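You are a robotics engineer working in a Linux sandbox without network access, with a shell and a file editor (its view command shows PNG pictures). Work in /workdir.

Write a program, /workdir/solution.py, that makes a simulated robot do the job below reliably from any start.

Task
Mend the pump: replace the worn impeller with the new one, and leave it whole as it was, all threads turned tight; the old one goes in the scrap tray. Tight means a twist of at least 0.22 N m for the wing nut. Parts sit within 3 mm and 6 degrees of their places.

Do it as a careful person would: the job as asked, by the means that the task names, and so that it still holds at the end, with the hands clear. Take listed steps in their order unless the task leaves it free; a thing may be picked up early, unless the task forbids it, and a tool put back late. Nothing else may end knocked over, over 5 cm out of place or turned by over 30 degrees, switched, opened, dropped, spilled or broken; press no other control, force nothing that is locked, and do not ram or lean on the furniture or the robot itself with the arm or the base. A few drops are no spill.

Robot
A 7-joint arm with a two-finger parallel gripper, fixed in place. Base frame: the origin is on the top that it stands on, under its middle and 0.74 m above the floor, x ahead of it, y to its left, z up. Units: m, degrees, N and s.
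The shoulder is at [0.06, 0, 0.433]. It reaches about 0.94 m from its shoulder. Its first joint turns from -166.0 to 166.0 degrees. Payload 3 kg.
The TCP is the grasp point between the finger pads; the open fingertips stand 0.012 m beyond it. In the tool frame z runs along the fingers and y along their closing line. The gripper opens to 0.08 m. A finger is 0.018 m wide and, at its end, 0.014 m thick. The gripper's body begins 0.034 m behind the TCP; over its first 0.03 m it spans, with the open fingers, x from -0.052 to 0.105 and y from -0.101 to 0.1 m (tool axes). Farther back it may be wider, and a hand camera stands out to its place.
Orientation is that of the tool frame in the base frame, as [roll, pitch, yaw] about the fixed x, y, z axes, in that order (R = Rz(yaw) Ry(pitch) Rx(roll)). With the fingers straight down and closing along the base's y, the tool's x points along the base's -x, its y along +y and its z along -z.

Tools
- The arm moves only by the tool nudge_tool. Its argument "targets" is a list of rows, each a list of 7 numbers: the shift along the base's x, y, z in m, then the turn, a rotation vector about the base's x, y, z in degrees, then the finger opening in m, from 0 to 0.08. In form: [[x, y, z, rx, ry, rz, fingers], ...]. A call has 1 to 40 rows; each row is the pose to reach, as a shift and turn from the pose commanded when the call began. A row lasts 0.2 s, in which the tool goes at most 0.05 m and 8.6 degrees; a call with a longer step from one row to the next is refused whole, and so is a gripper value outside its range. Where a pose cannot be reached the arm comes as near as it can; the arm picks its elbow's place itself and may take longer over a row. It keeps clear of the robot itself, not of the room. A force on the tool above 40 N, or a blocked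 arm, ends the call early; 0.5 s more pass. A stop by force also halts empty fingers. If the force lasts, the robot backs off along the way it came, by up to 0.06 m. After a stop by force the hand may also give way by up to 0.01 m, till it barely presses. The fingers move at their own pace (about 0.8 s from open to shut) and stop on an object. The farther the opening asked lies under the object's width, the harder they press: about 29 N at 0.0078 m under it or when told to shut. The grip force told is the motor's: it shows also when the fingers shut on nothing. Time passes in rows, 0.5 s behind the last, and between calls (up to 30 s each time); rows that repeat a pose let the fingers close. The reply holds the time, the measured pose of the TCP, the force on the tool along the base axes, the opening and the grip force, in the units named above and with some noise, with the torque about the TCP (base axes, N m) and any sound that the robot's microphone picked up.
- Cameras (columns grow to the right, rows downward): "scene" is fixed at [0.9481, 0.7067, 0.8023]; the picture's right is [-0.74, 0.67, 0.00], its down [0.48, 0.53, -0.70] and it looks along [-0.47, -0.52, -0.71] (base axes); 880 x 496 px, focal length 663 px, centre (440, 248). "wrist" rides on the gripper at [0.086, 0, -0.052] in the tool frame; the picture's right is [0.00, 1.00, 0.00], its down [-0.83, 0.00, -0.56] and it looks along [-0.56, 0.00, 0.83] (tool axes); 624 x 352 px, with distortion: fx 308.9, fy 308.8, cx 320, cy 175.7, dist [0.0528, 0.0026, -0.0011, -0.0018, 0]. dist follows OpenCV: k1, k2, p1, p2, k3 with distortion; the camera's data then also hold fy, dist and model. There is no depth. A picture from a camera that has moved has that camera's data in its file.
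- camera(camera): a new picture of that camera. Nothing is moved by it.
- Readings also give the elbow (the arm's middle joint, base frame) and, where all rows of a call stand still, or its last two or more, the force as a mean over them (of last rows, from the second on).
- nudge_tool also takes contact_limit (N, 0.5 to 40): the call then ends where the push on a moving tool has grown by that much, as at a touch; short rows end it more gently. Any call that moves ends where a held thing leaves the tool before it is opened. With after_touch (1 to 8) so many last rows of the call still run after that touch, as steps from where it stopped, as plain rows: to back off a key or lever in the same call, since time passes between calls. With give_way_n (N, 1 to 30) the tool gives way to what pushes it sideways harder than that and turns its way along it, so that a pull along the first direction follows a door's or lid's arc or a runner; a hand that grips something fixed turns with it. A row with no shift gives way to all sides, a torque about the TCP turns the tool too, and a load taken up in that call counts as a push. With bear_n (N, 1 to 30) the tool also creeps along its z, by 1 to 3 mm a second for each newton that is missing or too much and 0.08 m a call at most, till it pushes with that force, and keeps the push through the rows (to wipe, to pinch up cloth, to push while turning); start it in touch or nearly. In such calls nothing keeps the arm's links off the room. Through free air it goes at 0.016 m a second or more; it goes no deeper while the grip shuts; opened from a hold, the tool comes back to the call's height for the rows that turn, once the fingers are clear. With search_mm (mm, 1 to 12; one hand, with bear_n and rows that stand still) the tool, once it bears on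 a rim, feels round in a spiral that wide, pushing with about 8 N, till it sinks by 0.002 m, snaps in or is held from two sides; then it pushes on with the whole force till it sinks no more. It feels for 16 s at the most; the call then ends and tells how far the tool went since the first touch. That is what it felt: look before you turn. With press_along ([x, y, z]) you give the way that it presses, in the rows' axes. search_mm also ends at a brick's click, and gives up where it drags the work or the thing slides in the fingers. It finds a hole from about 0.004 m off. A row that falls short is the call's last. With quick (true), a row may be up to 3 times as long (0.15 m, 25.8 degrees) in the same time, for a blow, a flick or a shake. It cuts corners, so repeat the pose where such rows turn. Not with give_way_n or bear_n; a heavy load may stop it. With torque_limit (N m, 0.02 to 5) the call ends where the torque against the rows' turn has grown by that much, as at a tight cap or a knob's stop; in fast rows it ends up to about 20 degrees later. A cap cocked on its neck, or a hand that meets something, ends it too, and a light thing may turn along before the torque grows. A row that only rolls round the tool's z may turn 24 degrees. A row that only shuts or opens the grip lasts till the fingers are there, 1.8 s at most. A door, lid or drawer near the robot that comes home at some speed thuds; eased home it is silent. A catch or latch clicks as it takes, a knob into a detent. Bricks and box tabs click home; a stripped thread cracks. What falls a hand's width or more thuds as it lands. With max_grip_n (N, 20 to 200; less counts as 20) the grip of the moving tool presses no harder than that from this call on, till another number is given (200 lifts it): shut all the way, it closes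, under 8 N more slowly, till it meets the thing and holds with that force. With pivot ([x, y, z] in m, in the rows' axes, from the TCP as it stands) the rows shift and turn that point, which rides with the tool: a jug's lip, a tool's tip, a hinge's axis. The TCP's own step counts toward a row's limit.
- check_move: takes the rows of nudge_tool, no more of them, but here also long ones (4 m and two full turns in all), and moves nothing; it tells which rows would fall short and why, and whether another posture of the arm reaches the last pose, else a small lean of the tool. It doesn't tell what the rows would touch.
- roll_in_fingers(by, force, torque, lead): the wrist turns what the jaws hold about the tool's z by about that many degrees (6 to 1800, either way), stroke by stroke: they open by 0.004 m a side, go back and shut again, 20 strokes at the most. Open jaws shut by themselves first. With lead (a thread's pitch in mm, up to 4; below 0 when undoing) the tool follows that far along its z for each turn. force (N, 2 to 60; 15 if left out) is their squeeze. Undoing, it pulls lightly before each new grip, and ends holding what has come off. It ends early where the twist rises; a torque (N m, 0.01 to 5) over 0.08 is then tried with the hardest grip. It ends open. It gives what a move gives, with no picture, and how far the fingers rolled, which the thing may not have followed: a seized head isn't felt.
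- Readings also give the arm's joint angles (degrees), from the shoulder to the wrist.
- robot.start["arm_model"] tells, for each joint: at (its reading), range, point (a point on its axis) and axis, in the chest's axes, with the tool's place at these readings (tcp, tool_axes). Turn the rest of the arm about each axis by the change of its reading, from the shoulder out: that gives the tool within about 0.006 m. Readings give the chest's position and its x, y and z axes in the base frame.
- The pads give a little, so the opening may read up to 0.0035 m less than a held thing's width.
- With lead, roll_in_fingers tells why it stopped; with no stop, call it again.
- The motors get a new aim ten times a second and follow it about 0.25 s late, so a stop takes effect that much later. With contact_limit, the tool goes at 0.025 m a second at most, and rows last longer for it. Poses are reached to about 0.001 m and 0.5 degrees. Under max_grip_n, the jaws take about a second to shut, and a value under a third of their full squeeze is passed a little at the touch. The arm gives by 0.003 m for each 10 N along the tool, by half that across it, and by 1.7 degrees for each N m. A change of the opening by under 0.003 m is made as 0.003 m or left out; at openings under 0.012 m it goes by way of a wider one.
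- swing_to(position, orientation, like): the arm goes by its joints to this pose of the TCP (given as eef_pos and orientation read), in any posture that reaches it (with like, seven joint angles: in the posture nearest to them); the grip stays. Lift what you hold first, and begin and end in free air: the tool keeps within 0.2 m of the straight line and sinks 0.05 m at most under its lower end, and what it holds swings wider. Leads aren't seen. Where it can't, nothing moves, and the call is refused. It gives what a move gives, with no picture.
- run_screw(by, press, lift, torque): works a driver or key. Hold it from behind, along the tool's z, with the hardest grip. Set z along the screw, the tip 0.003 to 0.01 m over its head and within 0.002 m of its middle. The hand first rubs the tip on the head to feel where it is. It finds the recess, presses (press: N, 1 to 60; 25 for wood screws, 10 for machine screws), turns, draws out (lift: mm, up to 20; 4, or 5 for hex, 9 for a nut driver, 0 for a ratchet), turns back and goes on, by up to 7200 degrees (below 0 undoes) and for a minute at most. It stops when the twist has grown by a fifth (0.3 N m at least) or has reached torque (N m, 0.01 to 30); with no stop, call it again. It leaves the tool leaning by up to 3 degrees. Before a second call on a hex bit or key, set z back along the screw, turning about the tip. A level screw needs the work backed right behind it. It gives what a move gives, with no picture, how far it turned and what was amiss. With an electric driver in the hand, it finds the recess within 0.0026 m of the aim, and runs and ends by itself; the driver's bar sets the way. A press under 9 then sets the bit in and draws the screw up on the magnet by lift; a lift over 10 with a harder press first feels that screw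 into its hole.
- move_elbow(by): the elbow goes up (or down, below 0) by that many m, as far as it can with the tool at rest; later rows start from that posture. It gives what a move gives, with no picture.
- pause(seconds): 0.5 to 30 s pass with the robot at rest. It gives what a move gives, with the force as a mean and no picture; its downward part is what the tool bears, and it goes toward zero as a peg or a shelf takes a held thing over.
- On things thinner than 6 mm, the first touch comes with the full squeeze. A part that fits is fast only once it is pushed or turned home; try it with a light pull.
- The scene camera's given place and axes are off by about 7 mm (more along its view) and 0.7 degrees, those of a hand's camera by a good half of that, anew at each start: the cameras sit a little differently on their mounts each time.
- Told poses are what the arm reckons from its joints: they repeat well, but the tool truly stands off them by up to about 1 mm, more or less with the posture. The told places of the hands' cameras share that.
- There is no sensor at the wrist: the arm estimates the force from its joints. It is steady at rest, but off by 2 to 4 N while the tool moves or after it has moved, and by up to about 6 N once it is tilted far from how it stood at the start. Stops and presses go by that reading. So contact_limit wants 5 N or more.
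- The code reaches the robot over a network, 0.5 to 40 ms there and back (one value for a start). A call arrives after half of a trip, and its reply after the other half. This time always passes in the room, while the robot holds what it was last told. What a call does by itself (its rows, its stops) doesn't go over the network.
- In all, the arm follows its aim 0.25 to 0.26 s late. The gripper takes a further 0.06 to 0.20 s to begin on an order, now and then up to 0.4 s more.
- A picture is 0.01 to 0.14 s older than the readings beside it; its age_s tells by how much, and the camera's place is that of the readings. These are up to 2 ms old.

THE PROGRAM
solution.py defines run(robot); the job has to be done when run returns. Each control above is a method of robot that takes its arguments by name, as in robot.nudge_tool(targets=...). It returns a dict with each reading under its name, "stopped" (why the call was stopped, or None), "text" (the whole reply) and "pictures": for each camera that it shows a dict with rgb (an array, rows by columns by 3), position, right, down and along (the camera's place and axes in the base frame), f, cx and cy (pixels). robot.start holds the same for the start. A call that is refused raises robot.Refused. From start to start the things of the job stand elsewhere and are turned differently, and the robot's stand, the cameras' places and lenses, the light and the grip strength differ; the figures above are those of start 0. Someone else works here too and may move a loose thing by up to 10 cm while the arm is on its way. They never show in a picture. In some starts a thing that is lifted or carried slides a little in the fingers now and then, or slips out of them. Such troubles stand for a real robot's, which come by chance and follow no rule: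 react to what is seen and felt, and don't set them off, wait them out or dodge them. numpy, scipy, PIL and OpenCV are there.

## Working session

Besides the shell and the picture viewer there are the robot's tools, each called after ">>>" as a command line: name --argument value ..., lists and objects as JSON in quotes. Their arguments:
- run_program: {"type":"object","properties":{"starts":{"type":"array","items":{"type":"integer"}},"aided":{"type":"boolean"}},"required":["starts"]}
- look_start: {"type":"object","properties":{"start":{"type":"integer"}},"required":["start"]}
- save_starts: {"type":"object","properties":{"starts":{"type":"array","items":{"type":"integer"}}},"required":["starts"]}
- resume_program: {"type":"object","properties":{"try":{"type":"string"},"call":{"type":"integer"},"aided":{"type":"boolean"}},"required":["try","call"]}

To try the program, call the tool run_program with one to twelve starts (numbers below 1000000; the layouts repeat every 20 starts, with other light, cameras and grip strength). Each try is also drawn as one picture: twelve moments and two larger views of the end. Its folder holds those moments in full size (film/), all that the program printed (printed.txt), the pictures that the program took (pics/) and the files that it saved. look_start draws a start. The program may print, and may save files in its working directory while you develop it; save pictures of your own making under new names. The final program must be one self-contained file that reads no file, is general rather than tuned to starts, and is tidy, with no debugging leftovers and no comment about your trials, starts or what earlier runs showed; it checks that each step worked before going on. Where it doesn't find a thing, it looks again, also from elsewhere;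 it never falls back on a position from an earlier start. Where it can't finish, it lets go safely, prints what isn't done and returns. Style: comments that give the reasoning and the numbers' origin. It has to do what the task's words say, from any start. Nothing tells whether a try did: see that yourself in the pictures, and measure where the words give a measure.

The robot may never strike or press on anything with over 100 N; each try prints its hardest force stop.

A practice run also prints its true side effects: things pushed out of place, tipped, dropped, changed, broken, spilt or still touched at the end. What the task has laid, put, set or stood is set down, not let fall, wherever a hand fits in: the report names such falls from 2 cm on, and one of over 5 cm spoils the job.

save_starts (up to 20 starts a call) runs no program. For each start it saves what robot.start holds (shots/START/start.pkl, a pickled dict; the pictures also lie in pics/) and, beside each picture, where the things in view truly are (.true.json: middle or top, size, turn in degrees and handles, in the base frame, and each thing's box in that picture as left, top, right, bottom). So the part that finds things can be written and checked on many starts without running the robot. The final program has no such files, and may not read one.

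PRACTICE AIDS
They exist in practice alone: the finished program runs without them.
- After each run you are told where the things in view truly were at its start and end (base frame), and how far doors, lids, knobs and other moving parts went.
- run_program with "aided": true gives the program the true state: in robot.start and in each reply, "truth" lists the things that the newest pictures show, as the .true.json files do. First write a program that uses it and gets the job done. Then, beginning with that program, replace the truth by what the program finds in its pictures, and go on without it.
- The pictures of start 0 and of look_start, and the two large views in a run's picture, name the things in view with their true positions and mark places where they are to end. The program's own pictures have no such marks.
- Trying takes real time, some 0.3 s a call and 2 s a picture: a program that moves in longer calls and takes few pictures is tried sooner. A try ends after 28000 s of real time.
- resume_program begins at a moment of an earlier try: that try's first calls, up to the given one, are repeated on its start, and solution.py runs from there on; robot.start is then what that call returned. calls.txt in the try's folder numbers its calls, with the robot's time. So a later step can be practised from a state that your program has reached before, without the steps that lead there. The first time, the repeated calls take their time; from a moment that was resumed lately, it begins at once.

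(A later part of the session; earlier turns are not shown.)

```bash
cd /workdir; cat dev/p6_hands.py
```

```text
# ---------------------------------------------------------------- picking up and setting down

HOVER = 0.05   # over a grip pose; from there the hand camera has the part in the middle of its picture


class Hands:
    """Takes parts from the bench and sets them down on it."""

    def __init__(self, arm, bench):
        self.arm, self.bench = arm, bench
        self.reaches = arm.kinematics.reaches
        self.failed = []   # hand poses that have not worked for the part that is being taken

    def close_on(self, part):
        """Shut the jaws. True if they hold the part as they should."""
        if part.shape is IMPELLER:   # between two vanes a finger would wedge fast, so the tips are felt for first
            self.arm.jaws(part.width - 0.004)
        if part.shape is not IMPELLER or self.holds_true(part):
            self.arm.jaws(0.0)
        part.in_hand = self.arm.pose.inverse() @ part.pose
        part.in_hand.p[1] = 0   # they draw it to their middle
        return self.holds_true(part)

    def holds_true(self, part):
        return abs(self.arm.width - part.width) < 0.0025

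    def let_go(self, part):
        """Open the jaws, note where the part stands, and draw the fingers off it."""
        part.pose, part.in_hand = self.arm.pose @ part.in_hand, None
        self.arm.jaws(part.opening)
        self.arm.rise(self.arm.p[2] + HOVER)

    def untried(self, pose):
        return not any(np.linalg.norm(pose.p - q.p) < 0.005 and np.abs(pose.R - q.R).max() < 0.15 for q in self.failed)

    def true_grip(self, part, obstacles):
        """The upright grip on the part's flats that has room and is nearest to the wrist's present turn, or None."""
        grips = [part.grip(part.pose.yaw + yaw) for yaw in part.yaws]
        rated = [(min(room(q, part.opening, obstacles), 0.015), q) for q in grips if self.untried(q)]
        rated.sort(key=lambda hit: 1e-6 * abs(wrist_turn(hit[1]) - wrist_turn(self.arm.pose)) - hit[0])
        return next((q for gap, q in rated if gap > 0.004 and self.reaches(q)), None)

    def any_grip(self, part, obstacles):
        """For a part in a corner or out of the upright hand's reach: the roomiest grip at another yaw, leaning,
        or with the wide open jaws off centre. Returns it with its opening."""
        rated, aside = [], 0.036 - max(part.width / 2, min(part.shape.radius, 0.023))
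        for yaw in part.pose.yaw + np.arange(0, 360, 10):
            askew = min(abs(wrap(yaw - part.pose.yaw - true)) for true in part.yaws)
            if part.shape is IMPELLER and askew > 11:   # further round, its tips slide off the pads
                continue
            for lean in (0, 12, -12, 24, -24, 36, 46):
                for side in (0, aside, -aside):
                    # As high as still gives the pads half of the part's side.
                    grip = part.grip(yaw, lean).moved(side * heading(yaw + 90) + UP * min(0.2 * part.width, 0.006))
                    opening = 0.08 if side else part.opening - 0.004
                    if self.untried(grip):
                        gap = min(room(grip, opening, obstacles), 0.012)
                        rated.append((gap - 5e-5 * abs(lean) - 2e-4 * askew - 0.3 * abs(side), grip, opening))
        for gap, grip, opening in sorted(rated, key=lambda hit: -hit[0]):
            if gap > -0.012 and self.reaches(grip) and self.reaches(grip.moved(UP * HOVER)):
                return grip, opening
        raise Trouble(f"the hand has no room to take the {part.name}")

    def watch(self, part, pose):
        """A picture from this pose if it shows the part where it was. Otherwise the part is looked for, and None."""
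        before = part.pose
        self.bench.go(pose, pose.p[2])
        picture = self.bench.picture()
        self.bench.recheck(picture)
        if not self.bench.sighted(part, picture, before.p, 0.12):
            self.failed += [pose, pose.moved(-UP * HOVER)]
            self.bench.locate(part, before.p)
        elif flat_distance(before.p, part.pose.p) < 0.006 and abs(wrap(before.yaw - part.pose.yaw)) < 8:
            return picture
        return None

    def counter_view(self, grip, obstacles):
        """A hand pose over the same place, turned as far round as can be: the two views' errors cancel."""
        poses = [hand(grip.p + UP * height, hand_yaw(grip) + turn)
                 for turn in (180, 150, -150, 120, -120, 90, -90) for height in (HOVER, 0.09, 0.14)]
        return [q for q in poses if self.untried(q) and room(q, 0.08, obstacles) > 0.012 and self.reaches(q)][:1]

    def take(self, part):
        """Lift a part from the bench, held true. One that can't be held so is first moved to a free place."""
        arm, bench, self.failed = self.arm, self.bench, []
        for _ in range(14):
            obstacles = bench.obstacles(without=part)
            grip, opening = self.true_grip(part, obstacles), part.opening
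            exact = grip is not None
            if not exact:
                grip, opening = self.any_grip(part, obstacles)
            on_part = part.pose.inverse() @ grip
            arm.jaws(0.08)   # the fingers stand out of the picture's way
            pictures = []
            for pose in (self.counter_view(grip, obstacles) if exact else []) + [grip.moved(UP * HOVER)]:
                pictures.append(self.watch(part, pose))
                if pictures[-1] is None:
                    break
            if pictures[-1] is None:
                continue
            pose, _ = part.shape.fit(pictures, part.pose, (0.02, 0.02, 0.002 * (len(pictures) > 1), 0, 0, 30))
            part.pose = Pose(at_height(pose.p, part.pose.p[2]), pose.R)
            grip = part.pose @ on_part
            arm.jaws(opening)
            if arm.feel_to(grip) or arm.miss(grip) < 0.003:
                held = self.close_on(part)
                if held or (not exact and arm.opening == 0 and 0.8 * part.width < arm.width < 2.1 * part.shape.radius):
                    bench.lying.remove(part)
                    arm.carrying = True
                    if exact:
                        return
                    self.park(part)
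                    continue
                part.in_hand = None
                arm.jaws(opening)
            self.failed.append(grip)
            arm.rise(grip.p[2] + HOVER)
        raise Trouble(f"the {part.name} could not be taken from the bench")

    def set_down(self, part, grip):
        """From over this hand pose, lower the part till it stands, and let go. False if it meets no ground there."""
        arm = self.arm
        arm.line(grip.moved(UP * 0.018))
        # It may have slid down in the fingers by some millimetres; a higher touch is on some other thing.
        if not arm.lower(grip.p[2] - 0.007) or arm.p[2] > grip.p[2] + 0.011:
            return False
        self.let_go(part)
        return True

    def parking(self, part, waiting):
        """The hand pose that sets the held part down where the upright hand can take it again, best from many sides."""
        arm, obstacles = self.arm, self.bench.obstacles()
        lean, height = hand_lean(arm.pose), -(arm.pose.R @ part.in_hand.p)[2]
        best = (0, None)
        for spot in self.bench.free_spots(part, waiting):
            rated = []
            for yaw in bearing(spot) + np.arange(-90, 200, 15):
                grip, upright = hand(spot + UP * height, yaw, lean), hand(spot + UP * part.grip_z, yaw)
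                gap = min(room(q, part.opening, obstacles) for q in (grip, upright))
                if gap > 0.005 and self.reaches(upright) and self.reaches(grip):
                    rated.append((min(gap, 0.015) - 1e-6 * abs(wrist_turn(grip) - wrist_turn(arm.pose)), grip))
            if len(rated) > best[0]:
                best = (len(rated), max(rated, key=lambda hit: hit[0])[1])
            if best[0] >= 12:
                break
        if best[1] is None:
            raise Trouble(f"there is no room for the {part.name} on the bench")
        return best[1]

    def park(self, part, waiting=()):
        """Set the held part down at a free place on the bench, with the hand leaning as it does."""
        bench = self.bench
        for _ in range(5):
            grip = self.parking(part, waiting)
            spot = at_height(grip.p, 0.003)
            gap = clearance(spot, bench.obstacles())
            bench.go(Pose(at_height(spot, TRAVEL_Z), grip.R))
            bench.recheck(bench.picture())
            if clearance(spot, bench.obstacles()) < min(gap, part.shape.radius + 0.015) - 0.004:
                continue   # something has been moved there meanwhile
            if self.set_down(part, grip):
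                part.pose = Pose(at_height(part.pose.p, 0), spin(part.pose.yaw))
                bench.lying.append(part)
                return
            bench.furniture.append(column(spot, 0.02, 0.03))
        raise Trouble(f"the {part.name} could not be set down")
```

```bash
cd /workdir; cat dev/p7_job.py; cat dev/hooks.py
```

```text
# ---------------------------------------------------------------- the job

PITCH = 0.001             # of the studs' thread
THREAD = 6 * 360.0        # degrees from its start to the seat
WINGS = 22.5              # the hub's flats lie this far from the wings
STROKE = (-45.0, 135.0)   # the half turn in the middle of the wrist's range
TIGHT = 0.55              # N m: the 0.22 that is asked, and three times the reading's scatter


class Job:
    def __init__(self, robot):
        self.arm = Arm(robot)
        self.bench = Bench(self.arm)
        self.hands = Hands(self.arm, self.bench)
        self.nuts = [wing_nut(f"{place} wing nut") for place in ("first", "second", "third")]
        self.yoke = Part("yoke", YOKE, 0.0231, 0.044, 0.021, range(0, 360, 30))            # held by its knob
        self.cup = Part("cup", CUP, 0.0578, 0.075, 0.028, range(30, 360, 60), push=15)     # between the posts
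        self.worn, self.new = impeller("worn impeller", 0.054), impeller("new impeller", 0.06)

    def steps(self):
        def each(words, action, parts):
            return [(words.format(part.name), partial(self.despite_slips, action, part)) for part in parts]
        return ([("find the pump, the tray and the new impeller", self.look_round)]
                + each("take off the {}", self.take_off, [*self.nuts, self.yoke, self.cup])
                + each("put the {} in the scrap tray", self.scrap, [self.worn])
                + each("fit the {}", self.fit, [self.new, self.cup, self.yoke])
                + each("tighten the {}", self.do_up, self.nuts))

    def look_round(self):
        bench = self.bench
        above, close = bench.survey()
        for part, seat, angle in ((self.cup, CUP_SEAT, 0), (self.yoke, YOKE_SEAT, STUD_ANGLES[0])):
            part.pose = part.seat = bench.pump @ Pose(UP * seat, spin(angle))
        for nut, angle in zip(self.nuts, STUD_ANGLES):
            nut.pose = nut.seat = NUT.turned(close, bench.pump @ Pose(STUD_CIRCLE * heading(angle) + UP * NUT_SEAT))
        pictures = [above[0], above[3], close[3], close[0], bench.scene()]
        bench.locate(bench.tray, bench.pump.p, pictures)
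        bench.locate(self.new, bench.pump.p, pictures)

    def inspect(self, place):
        """Two close pictures of a place on the pump."""
        pictures = []
        self.arm.jaws(0.08)
        for turn, lean in ((0, 15), (80, 0)):
            self.bench.go(view(place, 0.17, bearing(place) + turn, lean))
            pictures.append(self.bench.picture())
        return pictures

    def despite_slips(self, action, part):
        """Do a step. If the part slips out on the way, find it and go on from where it lies."""
        for _ in range(5):
            try:
                return action(part)
            except Slipped:
                self.find_again(part)
        raise Trouble(f"the {part.name} keeps slipping out of the fingers")

    def find_again(self, part):
        arm = self.arm
        last, part.in_hand = arm.pose @ part.in_hand, None
        if flat_distance(last.p, part.seat.p) < 0.008:   # it may have dropped back on its stud or seat
            part.pose = Pose(part.seat.p + UP * PITCH * THREAD / 360 * (part.shape is NUT), spin(last.yaw))
            if self.reach_for(part, part.grip(arm.yaw)):
                self.hands.let_go(part)
                return
        part.pose = Pose(at_height(last.p, 0), spin(last.yaw))
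        arm.jaws(0.08)
        self.bench.locate(part, last.p)

    # -- taking apart

    def reach_for(self, part, grip):
        """Take hold of a part that sits on the pump. False, with the hand drawn back, if it isn't felt there."""
        arm = self.arm
        arm.jaws(part.opening)
        self.bench.go(grip.moved(UP * 0.035))
        if arm.feel_to(grip) and self.hands.close_on(part):
            return True
        part.in_hand = None
        arm.jaws(part.opening)
        arm.rise(grip.p[2] + 0.035)
        return False

    def draw_off(self, part):
        """Draw the held part straight off its seat. Where it binds, it is rocked a little about its axis."""
        arm = self.arm
        clear = arm.aim.p[2] + 0.035
        arm.carrying = True
        for rock in (2, -4, 4, -2, 0):
            if not arm.line(arm.at_height(clear), 0.002, contact_limit=30):
                return
            arm.roll(rock)
        raise Trouble(f"the {part.name} does not come off")

    def lift_off(self, part):
        if part.shape is NUT:
            grips = [part.grip(bearing(part.pose.p) + self.stroke_start(part.pose.p, part.pose.yaw, 1))] * 2
        else:
            grips = sorted((part.grip(part.pose.yaw + yaw) for yaw in part.yaws), key=lambda q: abs(wrist_turn(q) - 45))
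        if not any(self.reach_for(part, grip) for grip in grips[:3]):
            raise Trouble(f"the fingers do not get hold of the {part.name}")
        if part.shape is NUT:
            self.unscrew(part, 10 if part.pose is part.seat else 0)
        else:
            self.draw_off(part)
        if part is self.yoke:
            self.bench.clamped = False

    def pick_up(self, part):
        if part in self.bench.lying:
            self.hands.take(part)
        else:
            self.lift_off(part)

    def take_off(self, part):
        if part not in self.bench.lying:
            self.lift_off(part)
            self.hands.park(part, [q for q in (self.yoke, self.cup) if q is not part and q not in self.bench.lying])

    def scrap(self, worn):
        bench = self.bench
        if worn.pose is None:
            # The new one goes on the shaft's flats as the worn one comes off them.
            seat = bench.pump @ Pose(UP * IMPELLER_SEAT)
            worn.pose = worn.seat = self.new.seat = IMPELLER.turned(self.inspect(seat.p), seat)
        self.pick_up(worn)
        for _ in range(5):
            before = bench.tray.pose
            grip = self.grip_in_tray()
            bench.go(Pose(at_height(grip.p, 0.2), grip.R))
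            if not bench.sighted(bench.tray, bench.picture(), before.p, 0.15):
                bench.locate(bench.tray, before.p)
            elif flat_distance(before.p, bench.tray.pose.p) < 0.008:
                if self.hands.set_down(worn, grip):
                    return
                bench.locate(bench.tray, before.p)
        raise Trouble("the worn impeller could not be set down in the tray")

    def grip_in_tray(self):
        """The hand pose that stands the worn impeller in the tray, as upright as the arm's reach allows."""
        tray, obstacles = self.bench.tray.pose, self.bench.obstacles()
        places = sorted(((x, y) for x in (0, -0.02, 0.02, -0.035, 0.035) for y in (0, -0.015, 0.015)), key=np.linalg.norm)
        for lean in (0, 8, 16, 24, 32):
            for x, y in places:
                p = tray([x, y, TRAY_FLOOR + self.worn.grip_z])
                # Leaning with the camera inward, the fingers point away from the arm and reach further.
                for turn in (180, 150, 200) if lean else (0, 45, -45, 90, 180):
                    grip = hand(p, bearing(p) + turn, lean)
                    if room(grip, self.worn.opening, obstacles) > 0.006 and self.arm.kinematics.reaches(grip):
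                        return grip
        raise Trouble("the scrap tray is out of reach")

    # -- the wing nuts

    def stroke_start(self, p, wings, way):
        """The wrist's turn for the longest stroke this way (1 undoes). The hand takes the flats that lie ahead
        of the wings, so that if the hub slips the wings soon bear on the fingers."""
        return STROKE[way < 0] + way * ((way * (wings - bearing(p) - STROKE[way < 0]) + WINGS + 10) % 180 - 10)

    def regrip(self, nut, way, z):
        """Let go of the nut on its stud, turn back, and take it again with the TCP at this height."""
        arm = self.arm
        wings = (arm.pose @ nut.in_hand).yaw
        arm.jaws(nut.opening)
        arm.roll(self.stroke_start(arm.p, wings, way) - wrist_turn(arm.pose))
        grip = hand(at_height(nut.seat.p, z), arm.yaw)
        if np.linalg.norm(grip.p - arm.aim.p) > 0.0006:
            arm.line(grip)
        nut.pose = Pose(grip.p - UP * nut.grip_z, spin(arm.yaw - way * WINGS))
        if not self.hands.close_on(nut):
            raise Trouble(f"the {nut.name} is not between the fingers")

    def lifts(self):
        """Whether the held nut follows a light pull: 0.003 m is 10 N if it doesn't."""
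        z = self.arm.p[2]
        self.arm.shift(UP * 0.003, rest=1)
        follows = self.arm.p[2] - z > 0.0017
        self.arm.shift(-UP * 0.003, rest=1)
        return follows

    def unscrew(self, nut, first_try=0):
        """Turn the held nut, half a turn a stroke, till it comes off."""
        arm = self.arm
        for stroke in range(30):
            arm.roll(STROKE[1] - wrist_turn(arm.pose), PITCH)
            if stroke >= first_try and self.lifts():
                self.draw_off(nut)
                return
            self.regrip(nut, 1, min(arm.aim.p[2], nut.seat.p[2] + nut.grip_z + PITCH * THREAD / 360))
        raise Trouble(f"the {nut.name} does not come off")

    def start_thread(self, nut):
        """Put the held nut on its stud and turn it till the thread holds it. Returns the degrees turned, or 0."""
        arm = self.arm
        on_thread = nut.seat.p[2] + nut.grip_z + PITCH * THREAD / 360   # the stud's plain tip stands 0.005 higher
        over = hand(at_height(nut.seat.p, on_thread + 0.016), bearing(nut.seat.p) + 180)
        self.bench.go(over)
        for search in (False, True, True):
            if not self.hands.holds_true(nut) or not arm.lower(on_thread - 0.003):
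                break
            if search or arm.p[2] > on_thread + 0.002:
                arm.shift(rest=2, bear_n=6, search_mm=3)
            arm.shift(UP * (arm.p[2] - 0.0015 - arm.aim.p[2]))
            start = wrist_turn(arm.pose)
            arm.roll(STROKE[0] - start, PITCH, step=15, torque_limit=0.45)
            arm.shift(UP * (arm.p[2] - arm.aim.p[2]))
            if not self.lifts():
                arm.carrying = False
                return start - wrist_turn(arm.pose)
            arm.rise(over.p[2])
            arm.roll(wrist_turn(over) - wrist_turn(arm.pose))
            arm.line(over)
        arm.rise(over.p[2])
        return 0.0

    def tighten(self, nut, most):
        """Turn on by `most` degrees in small steps, till the nut is tight. On its seat the hub first slips in the
        fingers; then the wings bear, at 0.2 N m a degree, and prise the jaws a little apart."""
        arm = self.arm
        end = wrist_turn(arm.aim) - most
        while wrist_turn(arm.aim) > end:
            arm.roll(-1.0 if arm.twist > 0.3 else -2.5, PITCH)
            if arm.twist > TIGHT * (1.0 if arm.width > nut.width + 0.0005 else 1.4):
                return True
        return False

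    def run_down(self, nut, turned):
        """Turn the started nut to its seat and tight. Returns all the degrees that it took."""
        arm = self.arm
        for _ in range(30):
            self.regrip(nut, -1, nut.seat.p[2] + nut.grip_z + 0.0005)
            start = wrist_turn(arm.pose)
            # A stop by torque comes a quarter of a second late; so the last tenth of a turn is felt for.
            free = min(start - STROKE[0], THREAD - 36 - turned)
            stopped = free > 0 and arm.roll(-free, PITCH, step=23 if turned < 0.7 * THREAD else 12, torque_limit=0.45)
            tight = (stopped or free < start - STROKE[0]) and self.tighten(nut, 20 if stopped else wrist_turn(arm.pose) + 90)
            turned += start - wrist_turn(arm.pose)
            if tight:
                return turned
            if turned > 1.5 * THREAD:
                break
        raise Trouble(f"the {nut.name} does not get tight")

    def do_up(self, nut):
        for _ in range(4):
            self.pick_up(nut)
            turned = self.start_thread(nut)
            if turned:
                if self.run_down(nut, turned) > 0.8 * THREAD:
                    self.hands.let_go(nut)
                    return
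                self.regrip(nut, 1, nut.seat.p[2] + nut.grip_z + 0.003)   # tight too early: it sits askew
                self.unscrew(nut)
            self.hands.park(nut)
        raise Trouble(f"the {nut.name} does not run down its stud")

    # -- putting together

    def insert(self, part):
        """Lower the held part on to its seat. True if it went down."""
        arm = self.arm
        turns = sorted(range(0, 360, part.shape.period or 60), key=lambda turn: abs(wrap(turn)))
        grips = [part.seat.moved(turn=UP * turn) @ part.in_hand.inverse() for turn in turns]
        grips = [hand(q.p, hand_yaw(q)) for q in grips]
        grip = next(q for q in grips if -95 < wrist_turn(q) < 185)
        over = grip.moved(UP * 0.036)
        self.bench.go(over)
        # Caught on the studs or the shaft, it stands 0.018 too high or more. Less may be from sliding in the fingers.
        for turn in (0, 3, -3, 7, -7, 0):
            arm.lower(grip.p[2] - 0.003)
            if arm.p[2] > grip.p[2] + 0.002:
                arm.press(part.push)
            if arm.p[2] > grip.p[2] + 0.008:
                arm.shift(rest=2, bear_n=part.push, search_mm=3)
                arm.lower(grip.p[2] - 0.003)
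            if arm.p[2] < grip.p[2] + 0.011:
                arm.press(part.push)
                return True
            arm.rise(over.p[2])
            arm.line(over.moved(turn=UP * turn))
        return False

    def seated(self, part):
        """Whether the part that was let go sits in its place. If not, its pose tells where it is."""
        arm, seat = self.arm, part.seat
        if part is self.cup:   # its colour is too like the pump's, so the fingertips feel for its top
            top = seat.p[2] + CUP.height + FINGERTIP
            arm.jaws(0.0)
            arm.line(arm.at_height(top + 0.016))
            arm.lower(top - 0.005, 0.001)
            part.pose = seat.moved(UP * (arm.p[2] - top))
            arm.rise(top + 0.03)
        else:
            pose, share = part.shape.fit(self.inspect(seat.p), seat, (0.003, 0.003, 0.005, 3, 3, 5))
            if share < 0.5:
                return False
            part.pose = pose
        off = Rot.from_matrix(part.pose.R @ seat.R.T).magnitude()
        return np.linalg.norm(part.pose.p - seat.p) < 0.0025 and np.degrees(off) < 5

    def fit(self, part):
        for _ in range(4):
            self.pick_up(part)
            if self.insert(part):
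                self.hands.let_go(part)
                if self.seated(part):
                    self.bench.clamped = part is self.yoke
                    return
                self.lift_off(part)
            self.hands.park(part)
        raise Trouble(f"the {part.name} does not go on to its seat")

    # -- the end

    def stand_back(self):
        """Set down what is still carried, let go of what is fast, and take the hand away."""
        arm = self.arm
        for part in (*self.nuts, self.yoke, self.cup, self.worn, self.new):
            if part.in_hand is not None:
                if arm.carrying:
                    self.hands.park(part)
                else:
                    self.hands.let_go(part)
        arm.rise(0.25)


def run(robot):
    job = Job(robot)
    steps = job.steps()
    try:
        while steps:
            steps[0][1]()
            steps.pop(0)
        print("The pump is mended.")
    except (Trouble, robot.Refused) as trouble:
        print(f"Stopped: {trouble}. Not done: {'; '.join(name for name, _ in steps)}.")
    try:
        job.stand_back()
    except (Trouble, robot.Refused) as trouble:
        print(f"The hand could not be taken clear: {trouble}.")


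# ================= practice only
import pickle, sys
_log = open('log.txt', 'w')
def log(*a):
    print(*a, file=_log); _log.flush()
_n = [0, 0]; _seen = set()
def _where():
    f = sys._getframe(2); names = []
    while f and f.f_code.co_name != 'run' and len(names) < 9:
        if f.f_code.co_name not in ('call', 'shift', 'line', 'send', 'follow', '<listcomp>', '<genexpr>', '_call', '_camera', '_snd', 'g', 'despite_slips'): names.append(f.f_code.co_name)
        f = f.f_back
    return '<'.join(names[:4])
class _Robot:
    def __init__(s, r): s._r = r; s.start = r.start; s.Refused = r.Refused; s.truth = r.start.get('truth'); s.last = r.start
    def __getattr__(s, name):
        def _call(**k):
            try: l = getattr(s._r, name)(**k)
            except s._r.Refused as e:
                log('REFUSED', name, _where(), str(e)[:200]); raise
            _n[0] += 1
            if name == 'camera':
                s.truth = l.get('truth')
                pickle.dump({'pic': l['pictures'][k['camera']], 'p': np.array(s.last['eef_pos']), 'R': Rot.from_euler('xyz', s.last['orientation'], degrees=True).as_matrix(), 'truth': l.get('truth'), 'w': s.last['width'], 'where': _where()}, open('c%04d.pkl' % _n[0], 'wb'))
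                new = []
                for t in l.get('truth') or []:
                    key = (t['name'][:12], tuple(round(v * 1000) for v in t.get('centre') or t.get('top') or []), t.get('yaw'), t.get('tilt'))
                    if key not in _seen: _seen.add(key); new.append('%s%s y%s t%s' % key)
                log(_n[0], 'PIC', k['camera'], _where(), *new); return l
            s.last = l
            known = ('time', 'eef_pos', 'orientation', 'contact_force', 'torque', 'width', 'finger_force', 'joint angles', 'elbow', 'chest position', 'chest axes', 'mean force', "joints allow a turn about the tool's z of")
            x = [x[:160] for x in l['text'].split('\n') if x.split(':')[0] not in known and x.strip()]
            H = Pose(l['eef_pos'], Rot.from_euler('xyz', l['orientation'], degrees=True).as_matrix())
            log(_n[0], '%.0fs' % l['time'], _where(), np.round(H.p * 1000, 1).tolist(), 'y%.1f l%.0f' % (wrap(hand_yaw(H)), hand_lean(H)), 'F', np.round(l.get('mean force') or l['contact_force']).astype(int).tolist(), 'T', l['torque'][2], 'w%.1f' % (l['width'] * 1000), 'j', [int(v) for v in l['joint angles'][3:]], {a: b for a, b in k.items() if a not in ('targets', 'max_grip_n')} or '', *x)
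            return l
        return _call
_run = run
def run(robot):
    try: _run(_Robot(robot))
    except Exception as e:
        import traceback; log(traceback.format_exc()); print('CRASH', repr(e)[:150])

def _trace(cls, name, show):
    f = getattr(cls, name)
    def g(self, *a, **k):
        r = f(self, *a, **k); log('   >>', name, show(self, r, *a)); return r
    setattr(cls, name, g)
_pp = lambda q: None if q is None else '%s y%.1f' % (np.round(q.p * 1000, 1).tolist(), q.yaw)
_trace(Hands, 'close_on', lambda s, r, p: (p.name, r, _pp(p.pose), np.round(p.in_hand.p * 1000, 1).tolist()))
_trace(Bench, 'locate', lambda s, r, p, *a: (p.name, _pp(p.pose)))
_trace(Bench, 'survey', lambda s, r: (_pp(s.pump), len(s.furniture)))
_trace(Hands, 'watch', lambda s, r, p, q: (p.name, r is not None, _pp(p.pose)))
_trace(Job, 'seated', lambda s, r, p: (p.name, bool(r), np.round((p.pose.p - p.seat.p) * 1000, 1).tolist(), round(wrap(p.pose.yaw - p.seat.yaw), 1), round(p.pose.tilt, 1)))
_trace(Job, 'run_down', lambda s, r, p, t: (p.name, round(r / 360, 3), s.arm.twist, s.arm.width))
_trace(Job, 'find_again', lambda s, r, p: (p.name, _pp(p.pose)))
_trace(Job, 'start_thread', lambda s, r, p: (p.name, round(r)))
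_trace(Job, 'insert', lambda s, r, p: (p.name, r))
_trace(Hands, 'park', lambda s, r, p, *a: (p.name, _pp(p.pose)))
_arm = []
_init = Arm.__init__
def _ini(self, r): _init(self, r); _arm.append(self)
Arm.__init__ = _ini
_send = Arm.send
def _snd(self, rows, **o):
    try: r = _send(self, rows, **o)
    except Slipped: log('   >> SLIPPED'); raise
    _aims.write('%d %s %s\n' % (_n[0], ' '.join('%.2f' % v for v in (self.p - self.aim.p) * 1000), 'S' if r else 'O' if o else 'F')); _aims.flush()
    return r
Arm.send = _snd
_aims = open('aims.txt', 'w')
```

```bash
cd /workdir/dev; cat lg.py; cat lib.py; cat fake.py; cat pm.py; cat ed.py; cat build.sh; tail -n 22 ../runs/015_start20/log.txt | cut -c1-260
```

```text
import sys,re
# lg.py run from to : compact view of a log
run,a,b=sys.argv[1],int(sys.argv[2]),int(sys.argv[3]); pat=sys.argv[4] if len(sys.argv)>4 else None
n=0
for l in open(f'/workdir/runs/{run}/log.txt'):
    m=re.match(r'(\d+) ',l)
    if m: n=int(m.group(1))
    if not a<=n<=b: continue
    l=l.rstrip()
    l=re.sub(r'stops so far: \d+, the hardest at \d+ N','',l); l=re.sub(r'; the commanded pose.*?(got|one)','',l)
    l=l.replace('the force on the tool changed by as much as was asked','TOUCH').replace('stopped in row ','@').replace('<g<','<').replace("{'contact_limit': 7}",'').replace('np.float64','').replace('the torque grew by the amount asked','TORQUE').replace('wrist picture<','')
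    if pat and not re.search(pat,l): continue
    print(l[:int(sys.argv[5]) if len(sys.argv)>5 else 210])
import glob, os, pickle, json
for _f in sorted(glob.glob('/workdir/dev/p[1-9]_*.py')): exec(compile(open(_f).read(), _f, 'exec'))
def load(f): return pickle.load(open(f, 'rb'))
def tr(d, name): return [t for t in d['truth'] if t['name'] == name]
def true_pump(truth):
    c = [t for t in truth if t['name'] == 'impeller cup'][0]
    return Pose(at_height(c['centre'], 0), spin(c['yaw'] - 180))
def draw(pic, items, sc=3, crop=None):
    im = cv2.resize(np.ascontiguousarray(pic.rgb[..., ::-1]), None, fx=sc, fy=sc, interpolation=cv2.INTER_CUBIC)
    allp = []
    for shape, pose in items:
        pts, _ = shape.outline(pic, pose); uv = (pic.project(pose(pts)) + 0.5) * sc - 0.5; allp.append(uv)
        for u in uv: cv2.circle(im, tuple(np.round(u).astype(int)), 1, (0, 255, 0), -1)
        for u in (shape.edges(pic, pose, 2)[2] + 0.5) * sc - 0.5: cv2.circle(im, tuple(np.round(u).astype(int)), 1, (255, 0, 255), -1)
    if crop:
        c = np.vstack(allp); c = (c.min(0) + c.max(0)) / 2 if len(c) else np.array(im.shape[1::-1]) / 2
        im = cv2.getRectSubPix(im, (crop, crop), tuple(map(float, np.round(c))))
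    return im
def sheet(ims, cols, out='/tmp/m1.png'):
    h = max(i.shape[0] for i in ims); w = max(i.shape[1] for i in ims); rows = (len(ims) + cols - 1) // cols
    W = np.zeros((rows * h, cols * w, 3), np.uint8)
    for k, i in enumerate(ims): W[k // cols * h:k // cols * h + i.shape[0], k % cols * w:k % cols * w + i.shape[1]] = i
    cv2.imwrite(out, W)
def cal010(s):
    d=load(f'/workdir/runs/010_start{s}/over0.pkl'); P=true_pump(d['truth']); pic=Picture(d['pic'])
    pics=[pic]+[Picture(load(f'/workdir/runs/010_start{s}/cal{k}.pkl')['pic'],white=pic.white) for k in range(4)]
    q0,_=YOKE.fit(pics[:1],Pose(at_height(P.p,0.093),spin(P.yaw+30)))
    m,q,qual=calibrate(pics,YOKE,q0)
    return m,pic.white,P,q,pics
def survey_of(run):
    fs=sorted(glob.glob(f'/workdir/runs/{run}/c*.pkl')); ds=[load(f) for f in fs[:14]]
    k=[i for i,d in enumerate(ds) if 'survey' in d['where'] and 'find_pump' not in d['where']][:9]
    P=true_pump(ds[k[0]]['truth']); w=Picture(ds[0]['pic']).white
    pics=[Picture(ds[i]['pic'],white=w) for i in k]
    q0,_=YOKE.fit(pics[:4],Pose(at_height(P.p,0.093),spin(P.yaw+30)))
    m,q,share=calibrate(pics,YOKE,q0)
    return m,w,P,q,pics,[ds[i] for i in k],share
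exec(open('/workdir/dev/lib.py').read())
LEAF,_p,_R=load('/workdir/dev/leaf.pkl')
class FakeRobot:
    def __init__(s,st): s.start=st
def fake(s):
    st=load(f'/workdir/shots/{s}/start.pkl')
    t=json.load(open(glob.glob(f'/workdir/shots/{s}/pics/*scene.true.json')[0])); t=t if isinstance(t,list) else t.get('things',t)
    P=true_pump(t); n=[x for x in t if x['name']=='new impeller'][0]
    j=Job(FakeRobot(st)); b=j.bench; b.pump=P; b.tray.pose=P@Pose([0.33,-0.02,0])
    j.new.pose=Pose(at_height(n['centre'],0),spin(n['yaw'])); b.lying=[b.tray,j.new]
    if s in LEAF:
        face=Pose(at_height(LEAF[s][0],0),spin(LEAF[s][1]))@Pose(_p,_R); b.furniture.append(box(face,(-0.245,0.245),(-0.25,0.003),(-0.2,0.3))); j.face=face
    else: j.face=None
    return j
import sys,cv2,numpy as np,pickle
# pm.py out cols scale pkl...
out,cols,sc=sys.argv[1],int(sys.argv[2]),float(sys.argv[3])
ims=[]
for f in sys.argv[4:]:
    crop=None
    if ':' in f:
        f,c=f.split(':'); crop=list(map(int,c.split(',')))
    im=np.ascontiguousarray(pickle.load(open(f,'rb'))['pic']['rgb'][...,::-1])
    if crop: im=im[crop[1]:crop[3],crop[0]:crop[2]]
    im=cv2.resize(im,None,fx=sc,fy=sc,interpolation=cv2.INTER_CUBIC if sc>1 else cv2.INTER_AREA)
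    cv2.putText(im,'/'.join(f.split('/')[-2:])[-34:],(3,12),0,0.42,(0,255,0),1)
    ims.append(im)
h=max(i.shape[0] for i in ims);w=max(i.shape[1] for i in ims)
rows=(len(ims)+cols-1)//cols
W=np.zeros((rows*h,cols*w,3),np.uint8)
for k,i in enumerate(ims): W[k//cols*h:k//cols*h+i.shape[0],k%cols*w:k%cols*w+i.shape[1]]=i
cv2.imwrite(out,W)
def sub(f, *pairs):
    f = '/workdir/dev/' + f
    s = open(f).read()
    for a, b in pairs:
        assert s.count(a) == 1, (f, s.count(a), a[:70])
        s = s.replace(a, b)
    open(f, 'w').write(s)
def between(f, a, b, new):
    f = '/workdir/dev/' + f
    s = open(f).read(); i = s.index(a); j = s.index(b, i) if b else len(s)
    open(f, 'w').write(s[:i] + new + s[j:])
#!/bin/sh
cd /workdir && cat dev/p[1-9]_*.py $1 dev/hooks.py > solution.py && python -c "import ast;ast.parse(open('solution.py').read())" && python -m pyflakes solution.py 2>/dev/null | head; wc -l solution.py
590 947s jaws<close_on<regrip<run_down [431.9, 197.9, 113.7] y162.5 l0 F [0, 1, 1] T -0.08 w14.2 j [146, -38, 11, -105] 
   >> close_on ('second wing nut', True, '[431.5, 197.7, 100.5] y-174.9', [-0.4, 0.0, 13.2])
591 949s roll<run_down<do_up [431.9, 197.8, 113.4] y-17.1 l0 F [0, 1, 0] T -0.1 w14.2 j [148, 25, 9, 26] {'torque_limit': 0.45}
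592 950s jaws<regrip<run_down<do_up [431.9, 197.8, 113.3] y-17.1 l0 F [0, 1, 0] T -0.08 w42.2 j [148, 25, 9, 26] 
593 952s roll<regrip<run_down<do_up [431.6, 197.7, 113.3] y51.3 l1 F [2, 0, 0] T 0.01 w42.2 j [149, 0, 7, -22]  stops so far: 1, the hardest at 40 N stopped in row 5: the force on the tool passed its limit at 40 N (the readings are from after the stop); the co
594 952s regrip<run_down<do_up [431.7, 197.6, 114.2] y51.1 l-0 F [2, 2, -1] T -0.03 w42.2 j [149, 0, 7, -23]  stops so far: 1, the hardest at 40 N
595 954s jaws<close_on<regrip<run_down [431.7, 197.6, 114.2] y51.1 l0 F [1, 2, 0] T -0.07 w14.3 j [149, 0, 7, -22]  stops so far: 1, the hardest at 40 N
   >> close_on ('second wing nut', True, '[431.5, 197.7, 100.5] y73.6', [0.1, 0.0, 13.7])
596 955s roll<run_down<do_up [431.4, 197.9, 114.0] y-17.2 l-0 F [0, 2, 0] T 0.08 w14.2 j [148, 24, 8, 27] {'torque_limit': 0.45} stops so far: 1, the hardest at 40 N
597 956s jaws<regrip<run_down<do_up [431.5, 197.9, 114.0] y-17.1 l-0 F [0, 1, 0] T 0.08 w42.2 j [148, 24, 8, 27]  stops so far: 1, the hardest at 40 N
598 958s roll<regrip<run_down<do_up [431.6, 198.2, 114.2] y163.0 l0 F [1, 0, 2] T 0.01 w42.2 j [146, -38, 11, -106]  stops so far: 1, the hardest at 40 N
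599 960s jaws<close_on<regrip<run_down [431.5, 198.2, 114.1] y162.9 l0 F [1, 0, 2] T 0.02 w14.2 j [146, -38, 11, -106]  stops so far: 1, the hardest at 40 N
   >> close_on ('second wing nut', True, '[431.5, 197.7, 100.5] y-174.5', [0.1, 0.0, 13.6])
600 962s roll<run_down<do_up [432.0, 197.9, 113.7] y-17.4 l-0 F [3, -1, 0] T -0.1 w14.2 j [148, 25, 8, 26] {'torque_limit': 0.45} stops so far: 1, the hardest at 40 N
601 963s jaws<regrip<run_down<do_up [431.7, 198.0, 113.4] y-16.9 l-0 F [0, 0, -1] T -0.08 w42.2 j [148, 25, 8, 26]  stops so far: 1, the hardest at 40 N
602 964s roll<regrip<run_down<do_up [430.7, 198.1, 113.6] y56.8 l-0 F [0, 0, 0] T -0.09 w42.2 j [149, -3, 7, -26]  stops so far: 2, the hardest at 40 N stopped in row 5: the force on the tool passed its limit at 40 N (the readings are from after the stop); the
603 965s regrip<run_down<do_up [431.5, 197.2, 114.4] y56.6 l-0 F [0, 0, 0] T -0.05 w42.2 j [149, -2, 7, -26]  stops so far: 2, the hardest at 40 N
604 967s jaws<close_on<regrip<run_down [431.4, 197.3, 114.3] y56.6 l-0 F [0, 0, 0] T -0.06 w32.3 j [149, -2, 7, -26]  stops so far: 2, the hardest at 40 N
   >> close_on ('second wing nut', False, '[431.5, 197.7, 100.5] y79.1', [-0.3, 0.0, 13.8])
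605 968s jaws<let_go<stand_back [431.4, 197.3, 114.3] y56.6 l-0 F [0, 0, 0] T -0.06 w42.3 j [149, -2, 7, -26]  stops so far: 2, the hardest at 40 N
606 969s rise<let_go<stand_back [431.6, 197.2, 164.1] y56.7 l-0 F [1, 1, -2] T -0.09 w42.3 j [151, -1, 15, -27]  stops so far: 2, the hardest at 40 N
607 970s rise<stand_back [430.9, 197.1, 249.8] y56.6 l-0 F [1, -1, -1] T -0.04 w42.3 j [152, 0, 29, -29]  stops so far: 2, the hardest at 40 N
```

```bash
cd /workdir/dev; python lg.py 015_start20 500 594 'roll|>>' 200; echo; python lg.py 015_start31 0 900 'passed its limit|>> (run_down|start_thread|seated)' 240; echo; python lg.py 015_start32 0 900 'passed its limit|>> (run_down|start_thread|seated)' 240;  echo; python lg.py 015_start30 0 900 'passed its limit|>> (run_down|start_thread|seated)' 240
```

```text
501 820s roll<regrip<run_down<do_up [528.4, 197.9, 113.7] y157.9 l0 F [2, 1, 0] T -0.14 w42.2 j [132, -6, 17, -129]
   >> close_on ('first wing nut', True, '[528.5, 197.8, 100.5] y-179.6', [-0.0, 0.0, 13.3])
503 825s roll<run_down<do_up [529.0, 197.9, 113.2] y-22.6 l0 F [4, 1, 1] T -0.09 w14.2 j [130, 42, 23, 15] {'torque_limit': 0.45}
505 828s roll<regrip<run_down<do_up [528.6, 197.7, 113.2] y157.7 l-0 F [1, 1, 0] T -0.13 w42.2 j [132, -6, 17, -130]
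   >> close_on ('first wing nut', True, '[528.5, 197.8, 100.5] y-180.0', [0.3, 0.0, 13.8])
508 834s roll<run_down<do_up [529.4, 198.0, 113.7] y15.3 l-0 F [2, 2, 0] T -0.07 w14.2 j [130, 34, 21, -17] {'torque_limit': 0.45}
509 835s roll<tighten<run_down<do_up [529.4, 197.9, 113.7] y12.9 l-0 F [2, 3, 0] T -0.02 w14.2 j [130, 35, 20, -15]
510 836s roll<tighten<run_down<do_up [529.4, 197.9, 113.7] y10.5 l-0 F [4, 2, 0] T 0.0 w14.2 j [130, 35, 20, -13]
511 837s roll<tighten<run_down<do_up [529.4, 197.9, 113.7] y7.6 l-0 F [4, 1, 0] T 0.11 w14.2 j [130, 36, 21, -10]
512 838s roll<tighten<run_down<do_up [529.4, 197.9, 113.7] y5.1 l-0 F [3, 2, 0] T 0.09 w14.2 j [130, 36, 21, -8]
513 838s roll<tighten<run_down<do_up [529.4, 197.8, 113.7] y3.0 l-0 F [3, 2, 0] T 0.03 w14.2 j [130, 37, 21, -6]
514 839s roll<tighten<run_down<do_up [529.4, 197.8, 113.7] y0.4 l0 F [4, 3, -1] T 0.0 w14.2 j [130, 37, 21, -4]
515 840s roll<tighten<run_down<do_up [529.4, 197.8, 113.7] y-2.3 l-0 F [4, 3, 0] T 0.01 w14.2 j [130, 38, 22, -2]
516 841s roll<tighten<run_down<do_up [529.4, 197.8, 113.7] y-4.8 l-0 F [4, 2, 0] T 0.04 w14.2 j [130, 39, 22, 0]
517 842s roll<tighten<run_down<do_up [529.4, 197.7, 113.7] y-7.1 l-0 F [4, 2, 0] T -0.02 w14.2 j [130, 39, 22, 1]
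518 843s roll<tighten<run_down<do_up [529.3, 197.7, 113.7] y-9.5 l-0 F [4, 2, 0] T 0.1 w14.2 j [130, 39, 22, 4]
519 844s roll<tighten<run_down<do_up [529.3, 197.7, 113.7] y-12.2 l-0 F [4, 2, 0] T 0.12 w14.2 j [130, 40, 22, 6]
520 845s roll<tighten<run_down<do_up [529.3, 197.7, 113.7] y-14.5 l-0 F [2, 1, 0] T 0.02 w14.2 j [130, 40, 22, 8]
521 846s roll<tighten<run_down<do_up [529.2, 197.7, 113.7] y-16.8 l-0 F [2, -2, -1] T 0.08 w14.2 j [130, 41, 23, 10]
522 847s roll<tighten<run_down<do_up [529.2, 197.7, 113.7] y-19.2 l-0 F [2, -2, -1] T 0.02 w14.2 j [130, 41, 23, 12]
523 848s roll<tighten<run_down<do_up [529.1, 197.7, 113.7] y-21.6 l-0 F [2, -3, 0] T 0.02 w14.2 j [130, 42, 23, 14]
524 849s roll<tighten<run_down<do_up [529.1, 197.7, 113.7] y-24.2 l0 F [0, -1, 1] T -0.01 w14.3 j [130, 42, 23, 16]
525 850s roll<tighten<run_down<do_up [529.1, 197.7, 113.7] y-26.3 l0 F [0, 0, 1] T 0.11 w14.3 j [130, 43, 23, 18]
526 851s roll<tighten<run_down<do_up [529.0, 197.8, 113.7] y-29.1 l0 F [-1, 1, 1] T 0.03 w14.4 j [129, 43, 24, 21]
527 852s roll<tighten<run_down<do_up [529.0, 197.8, 113.7] y-31.4 l0 F [0, 1, 1] T 0.15 w14.5 j [129, 44, 24, 23]
528 852s roll<tighten<run_down<do_up [528.9, 197.7, 113.7] y-33.9 l0 F [-1, 1, 2] T 0.14 w14.6 j [129, 44, 24, 25]
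529 853s roll<tighten<run_down<do_up [528.9, 197.8, 113.7] y-36.4 l0 F [-2, 1, 0] T 0.21 w14.6 j [129, 44, 24, 27]
530 854s roll<tighten<run_down<do_up [528.9, 197.8, 113.7] y-38.9 l0 F [-1, 0, 1] T 0.29 w14.7 j [129, 46, 25, 29]
531 855s roll<tighten<run_down<do_up [528.9, 197.8, 113.7] y-41.3 l0 F [0, 0, 0] T 0.33 w14.7 j [129, 47, 25, 31]
532 856s roll<tighten<run_down<do_up [528.9, 197.8, 113.7] y-42.1 l-0 F [0, 0, 1] T 0.41 w14.8 j [129, 47, 25, 31]
533 857s roll<tighten<run_down<do_up [528.9, 197.8, 113.7] y-43.1 l0 F [0, 0, 1] T 0.48 w14.8 j [129, 47, 25, 32]
534 858s roll<tighten<run_down<do_up [528.9, 197.8, 113.7] y-44.0 l0 F [-1, 0, 2] T 0.46 w14.8 j [129, 47, 25, 33]
535 859s roll<tighten<run_down<do_up [528.9, 197.8, 113.7] y-45.2 l-0 F [1, 0, 1] T 0.49 w14.9 j [129, 47, 25, 34]
536 860s roll<tighten<run_down<do_up [528.9, 197.8, 113.7] y-46.0 l-0 F [-1, -1, 2] T 0.36 w14.9 j [129, 47, 25, 35]
537 861s roll<tighten<run_down<do_up [528.7, 197.8, 113.7] y-47.0 l-0 F [0, -1, 2] T 0.45 w14.9 j [129, 48, 25, 36]
538 862s roll<tighten<run_down<do_up [528.7, 197.8, 113.7] y-47.9 l-0 F [0, -1, 1] T 0.49 w14.9 j [129, 48, 25, 37]
539 863s roll<tighten<run_down<do_up [528.7, 197.8, 113.7] y-49.2 l-0 F [0, -1, 2] T 0.44 w15.0 j [129, 48, 25, 38]
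540 864s roll<tighten<run_down<do_up [528.7, 197.8, 113.7] y-49.8 l-0 F [-1, -1, 1] T 0.42 w15.0 j [129, 48, 25, 38]
541 865s roll<tighten<run_down<do_up [528.7, 197.8, 113.7] y-51.2 l-0 F [0, 0, 1] T 0.51 w15.0 j [129, 48, 25, 40]
542 866s roll<tighten<run_down<do_up [528.7, 197.8, 113.7] y-51.8 l-0 F [1, 0, 1] T 0.48 w15.0 j [129, 48, 26, 40]
543 866s roll<tighten<run_down<do_up [528.7, 197.8, 113.7] y-52.9 l-0 F [0, 1, 1] T 0.53 w15.1 j [129, 49, 26, 41]
544 867s roll<tighten<run_down<do_up [528.7, 197.8, 113.7] y-54.0 l-0 F [1, 0, 1] T 0.51 w15.1 j [129, 49, 26, 42]
545 868s roll<tighten<run_down<do_up [528.7, 197.8, 113.7] y-54.7 l-0 F [2, 0, 1] T 0.5 w15.1 j [129, 49, 26, 43]
546 869s roll<tighten<run_down<do_up [528.7, 197.8, 113.7] y-55.8 l-0 F [2, 0, 1] T 0.51 w15.1 j [129, 49, 26, 44]
547 870s roll<tighten<run_down<do_up [528.7, 197.8, 113.7] y-56.9 l-0 F [0, 1, 1] T 0.54 w15.2 j [129, 49, 26, 45]
548 871s roll<tighten<run_down<do_up [528.7, 197.8, 113.7] y-57.9 l-0 F [0, 0, 1] T 0.55 w15.2 j [129, 49, 26, 46]
549 872s roll<tighten<run_down<do_up [528.7, 197.8, 113.7] y-58.8 l-0 F [0, 1, 2] T 0.57 w15.2 j [129, 50, 26, 46]
   >> run_down ('first wing nut', 6.106, 0.57, 0.0152)
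   >> watch ('second wing nut', True, '[719.1, 286.4, 0.0] y136.0')
   >> watch ('second wing nut', True, '[719.7, 284.7, 0.0] y135.7')
   >> close_on ('second wing nut', True, '[719.4, 285.5, 0.0] y135.6', [0.2, 0.0, 13.6])
570 916s roll<start_thread<do_up [431.9, 197.8, 119.5] y-17.0 l0 F [0, 0, 7] T 0.03 w14.2 j [148, 24, 10, 26] {'torque_limit': 0.45}
   >> start_thread ('second wing nut', 225)
575 922s roll<regrip<run_down<do_up [431.6, 198.0, 119.4] y163.0 l0 F [0, 1, 1] T -0.05 w42.2 j [147, -36, 11, -108]
   >> close_on ('second wing nut', True, '[431.5, 197.7, 100.5] y-174.5', [0.4, 0.0, 14.0])
578 927s roll<run_down<do_up [432.2, 197.8, 113.8] y-17.4 l0 F [2, 0, 1] T 0.04 w14.3 j [147, 26, 9, 25] {'torque_limit': 0.45}
580 931s roll<regrip<run_down<do_up [431.4, 198.1, 113.8] y162.6 l0 F [1, 0, 0] T -0.01 w42.3 j [147, -37, 10, -106]
   >> close_on ('second wing nut', True, '[431.5, 197.7, 100.5] y-174.9', [0.1, 0.0, 13.2])
582 934s roll<run_down<do_up [432.2, 197.6, 113.3] y-17.3 l-0 F [3, -1, 0] T -0.04 w14.3 j [148, 24, 8, 26] {'torque_limit': 0.45}
584 938s roll<regrip<run_down<do_up [431.5, 198.1, 113.9] y162.7 l0 F [0, 0, -1] T -0.02 w42.3 j [146, -39, 10, -105]
   >> close_on ('second wing nut', True, '[431.5, 197.7, 100.5] y-175.0', [0.0, 0.0, 14.3])
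587 942s roll<run_down<do_up [432.1, 197.8, 114.3] y-17.3 l0 F [-2, 1, 0] T -0.11 w14.2 j [148, 24, 9, 26] {'torque_limit': 0.45}
589 946s roll<regrip<run_down<do_up [431.8, 197.8, 113.8] y162.6 l0 F [0, 0, 1] T -0.08 w42.2 j [146, -38, 11, -105]
   >> close_on ('second wing nut', True, '[431.5, 197.7, 100.5] y-174.9', [-0.4, 0.0, 13.2])
591 949s roll<run_down<do_up [431.9, 197.8, 113.4] y-17.1 l0 F [0, 1, 0] T -0.1 w14.2 j [148, 25, 9, 26] {'torque_limit': 0.45}
593 952s roll<regrip<run_down<do_up [431.6, 197.7, 113.3] y51.3 l1 F [2, 0, 0] T 0.01 w42.2 j [149, 0, 7, -22]   @5: the force on the tool passed its limit at 40 N (the readings are from after the sto

   >> seated ('new impeller', True, [0.5, 0.7, -1.0], 0.2, 0.2)
   >> seated ('cup', True, [0.0, 0.0, 0.8], 0.0, 0.0)
   >> seated ('yoke', True, [1.2, 0.2, -0.0], 0.1, 0.4)
   >> start_thread ('first wing nut', 225)
   >> run_down ('first wing nut', 6.106, 0.66, 0.0147)
   >> start_thread ('second wing nut', 225)
577 908s roll<regrip<run_down<do_up [432.2, 197.4, 113.1] y65.0 l0 F [-1, 2, 0] T -0.08 w42.4 j [149, 0, 7, -36]   @5: the force on the tool passed its limit at 56 N (the readings are from after the stop)
586 922s roll<regrip<run_down<do_up [431.6, 196.0, 113.0] y42.6 l0 F [-1, 1, 1] T -0.02 w42.2 j [149, 7, 8, -20]   @4: the force on the tool passed its limit at 40 N (the readings are from after the stop)

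   >> seated ('new impeller', True, [0.6, -0.2, -0.7], 0.7, 0.6)
   >> seated ('cup', True, [0.0, 0.0, 1.0], 0.0, 0.0)
   >> seated ('yoke', True, [0.6, -1.0, 0.1], -0.0, 0.2)
   >> start_thread ('first wing nut', 225)
   >> run_down ('first wing nut', 6.05, 0.58, 0.0148)
   >> start_thread ('second wing nut', 224)
571 919s roll<regrip<run_down<do_up [375.1, -235.0, 113.4] y15.4 l0 F [1, -1, 1] T 0.07 w42.3 j [153, 21, 5, -68]   @6: the force on the tool passed its limit at 40 N (the readings are from after the stop)

274 452s feel_to<lower<set_down<park [680.4, 221.2, 28.1] y64.7 l0 F [-1, -3, -4] T -0.24 w57.8 j [92, -9, 29, -39]   @11: the force on the tool passed its limit at 40 N (the readings are from after the stop)
   >> seated ('new impeller', True, [0.3, 0.9, -0.7], 1.2, 2.1)
   >> seated ('cup', True, [0.0, 0.0, 0.9], 0.0, 0.0)
   >> seated ('yoke', True, [1.2, 0.2, 0.2], -0.2, 0.6)
   >> start_thread ('first wing nut', 224)
   >> run_down ('first wing nut', 6.085, 0.64, 0.0149)
   >> start_thread ('second wing nut', 225)
579 927s roll<regrip<run_down<do_up [431.8, 197.3, 112.7] y43.0 l0 F [0, -1, -1] T 0.02 w42.2 j [146, 38, 11, -43]   @4: the force on the tool passed its limit at 40 N (the readings are from after the stop)
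   >> run_down ('second wing nut', 6.29, 0.6, 0.0149)
   >> start_thread ('third wing nut', 225)
   >> run_down ('third wing nut', 6.106, 0.65, 0.0149)
```

```bash
cd /workdir; ls runs/015_start20 | grep -v '^c0' ; ls runs/015_start20/film; grep -h 'wing nut\|yoke' runs/015_start20/*.txt | tail -5 | cut -c1-400
```

```text
aims.txt
calls.txt
film
film.png
log.txt
pics
printed.txt
solution.py
00_0s.png
01_32s.png
02_66s.png
03_119s.png
04_169s.png
05_237s.png
06_327s.png
07_450s.png
08_591s.png
09_738s.png
10_865s.png
11_970s.png
   >> close_on ('second wing nut', True, '[431.5, 197.7, 100.5] y-174.9', [-0.4, 0.0, 13.2])
   >> close_on ('second wing nut', True, '[431.5, 197.7, 100.5] y73.6', [0.1, 0.0, 13.7])
   >> close_on ('second wing nut', True, '[431.5, 197.7, 100.5] y-174.5', [0.1, 0.0, 13.6])
   >> close_on ('second wing nut', False, '[431.5, 197.7, 100.5] y79.1', [-0.3, 0.0, 13.8])
Stopped: the second wing nut is not between the fingers. Not done: tighten the second wing nut; tighten the third wing nut.
```

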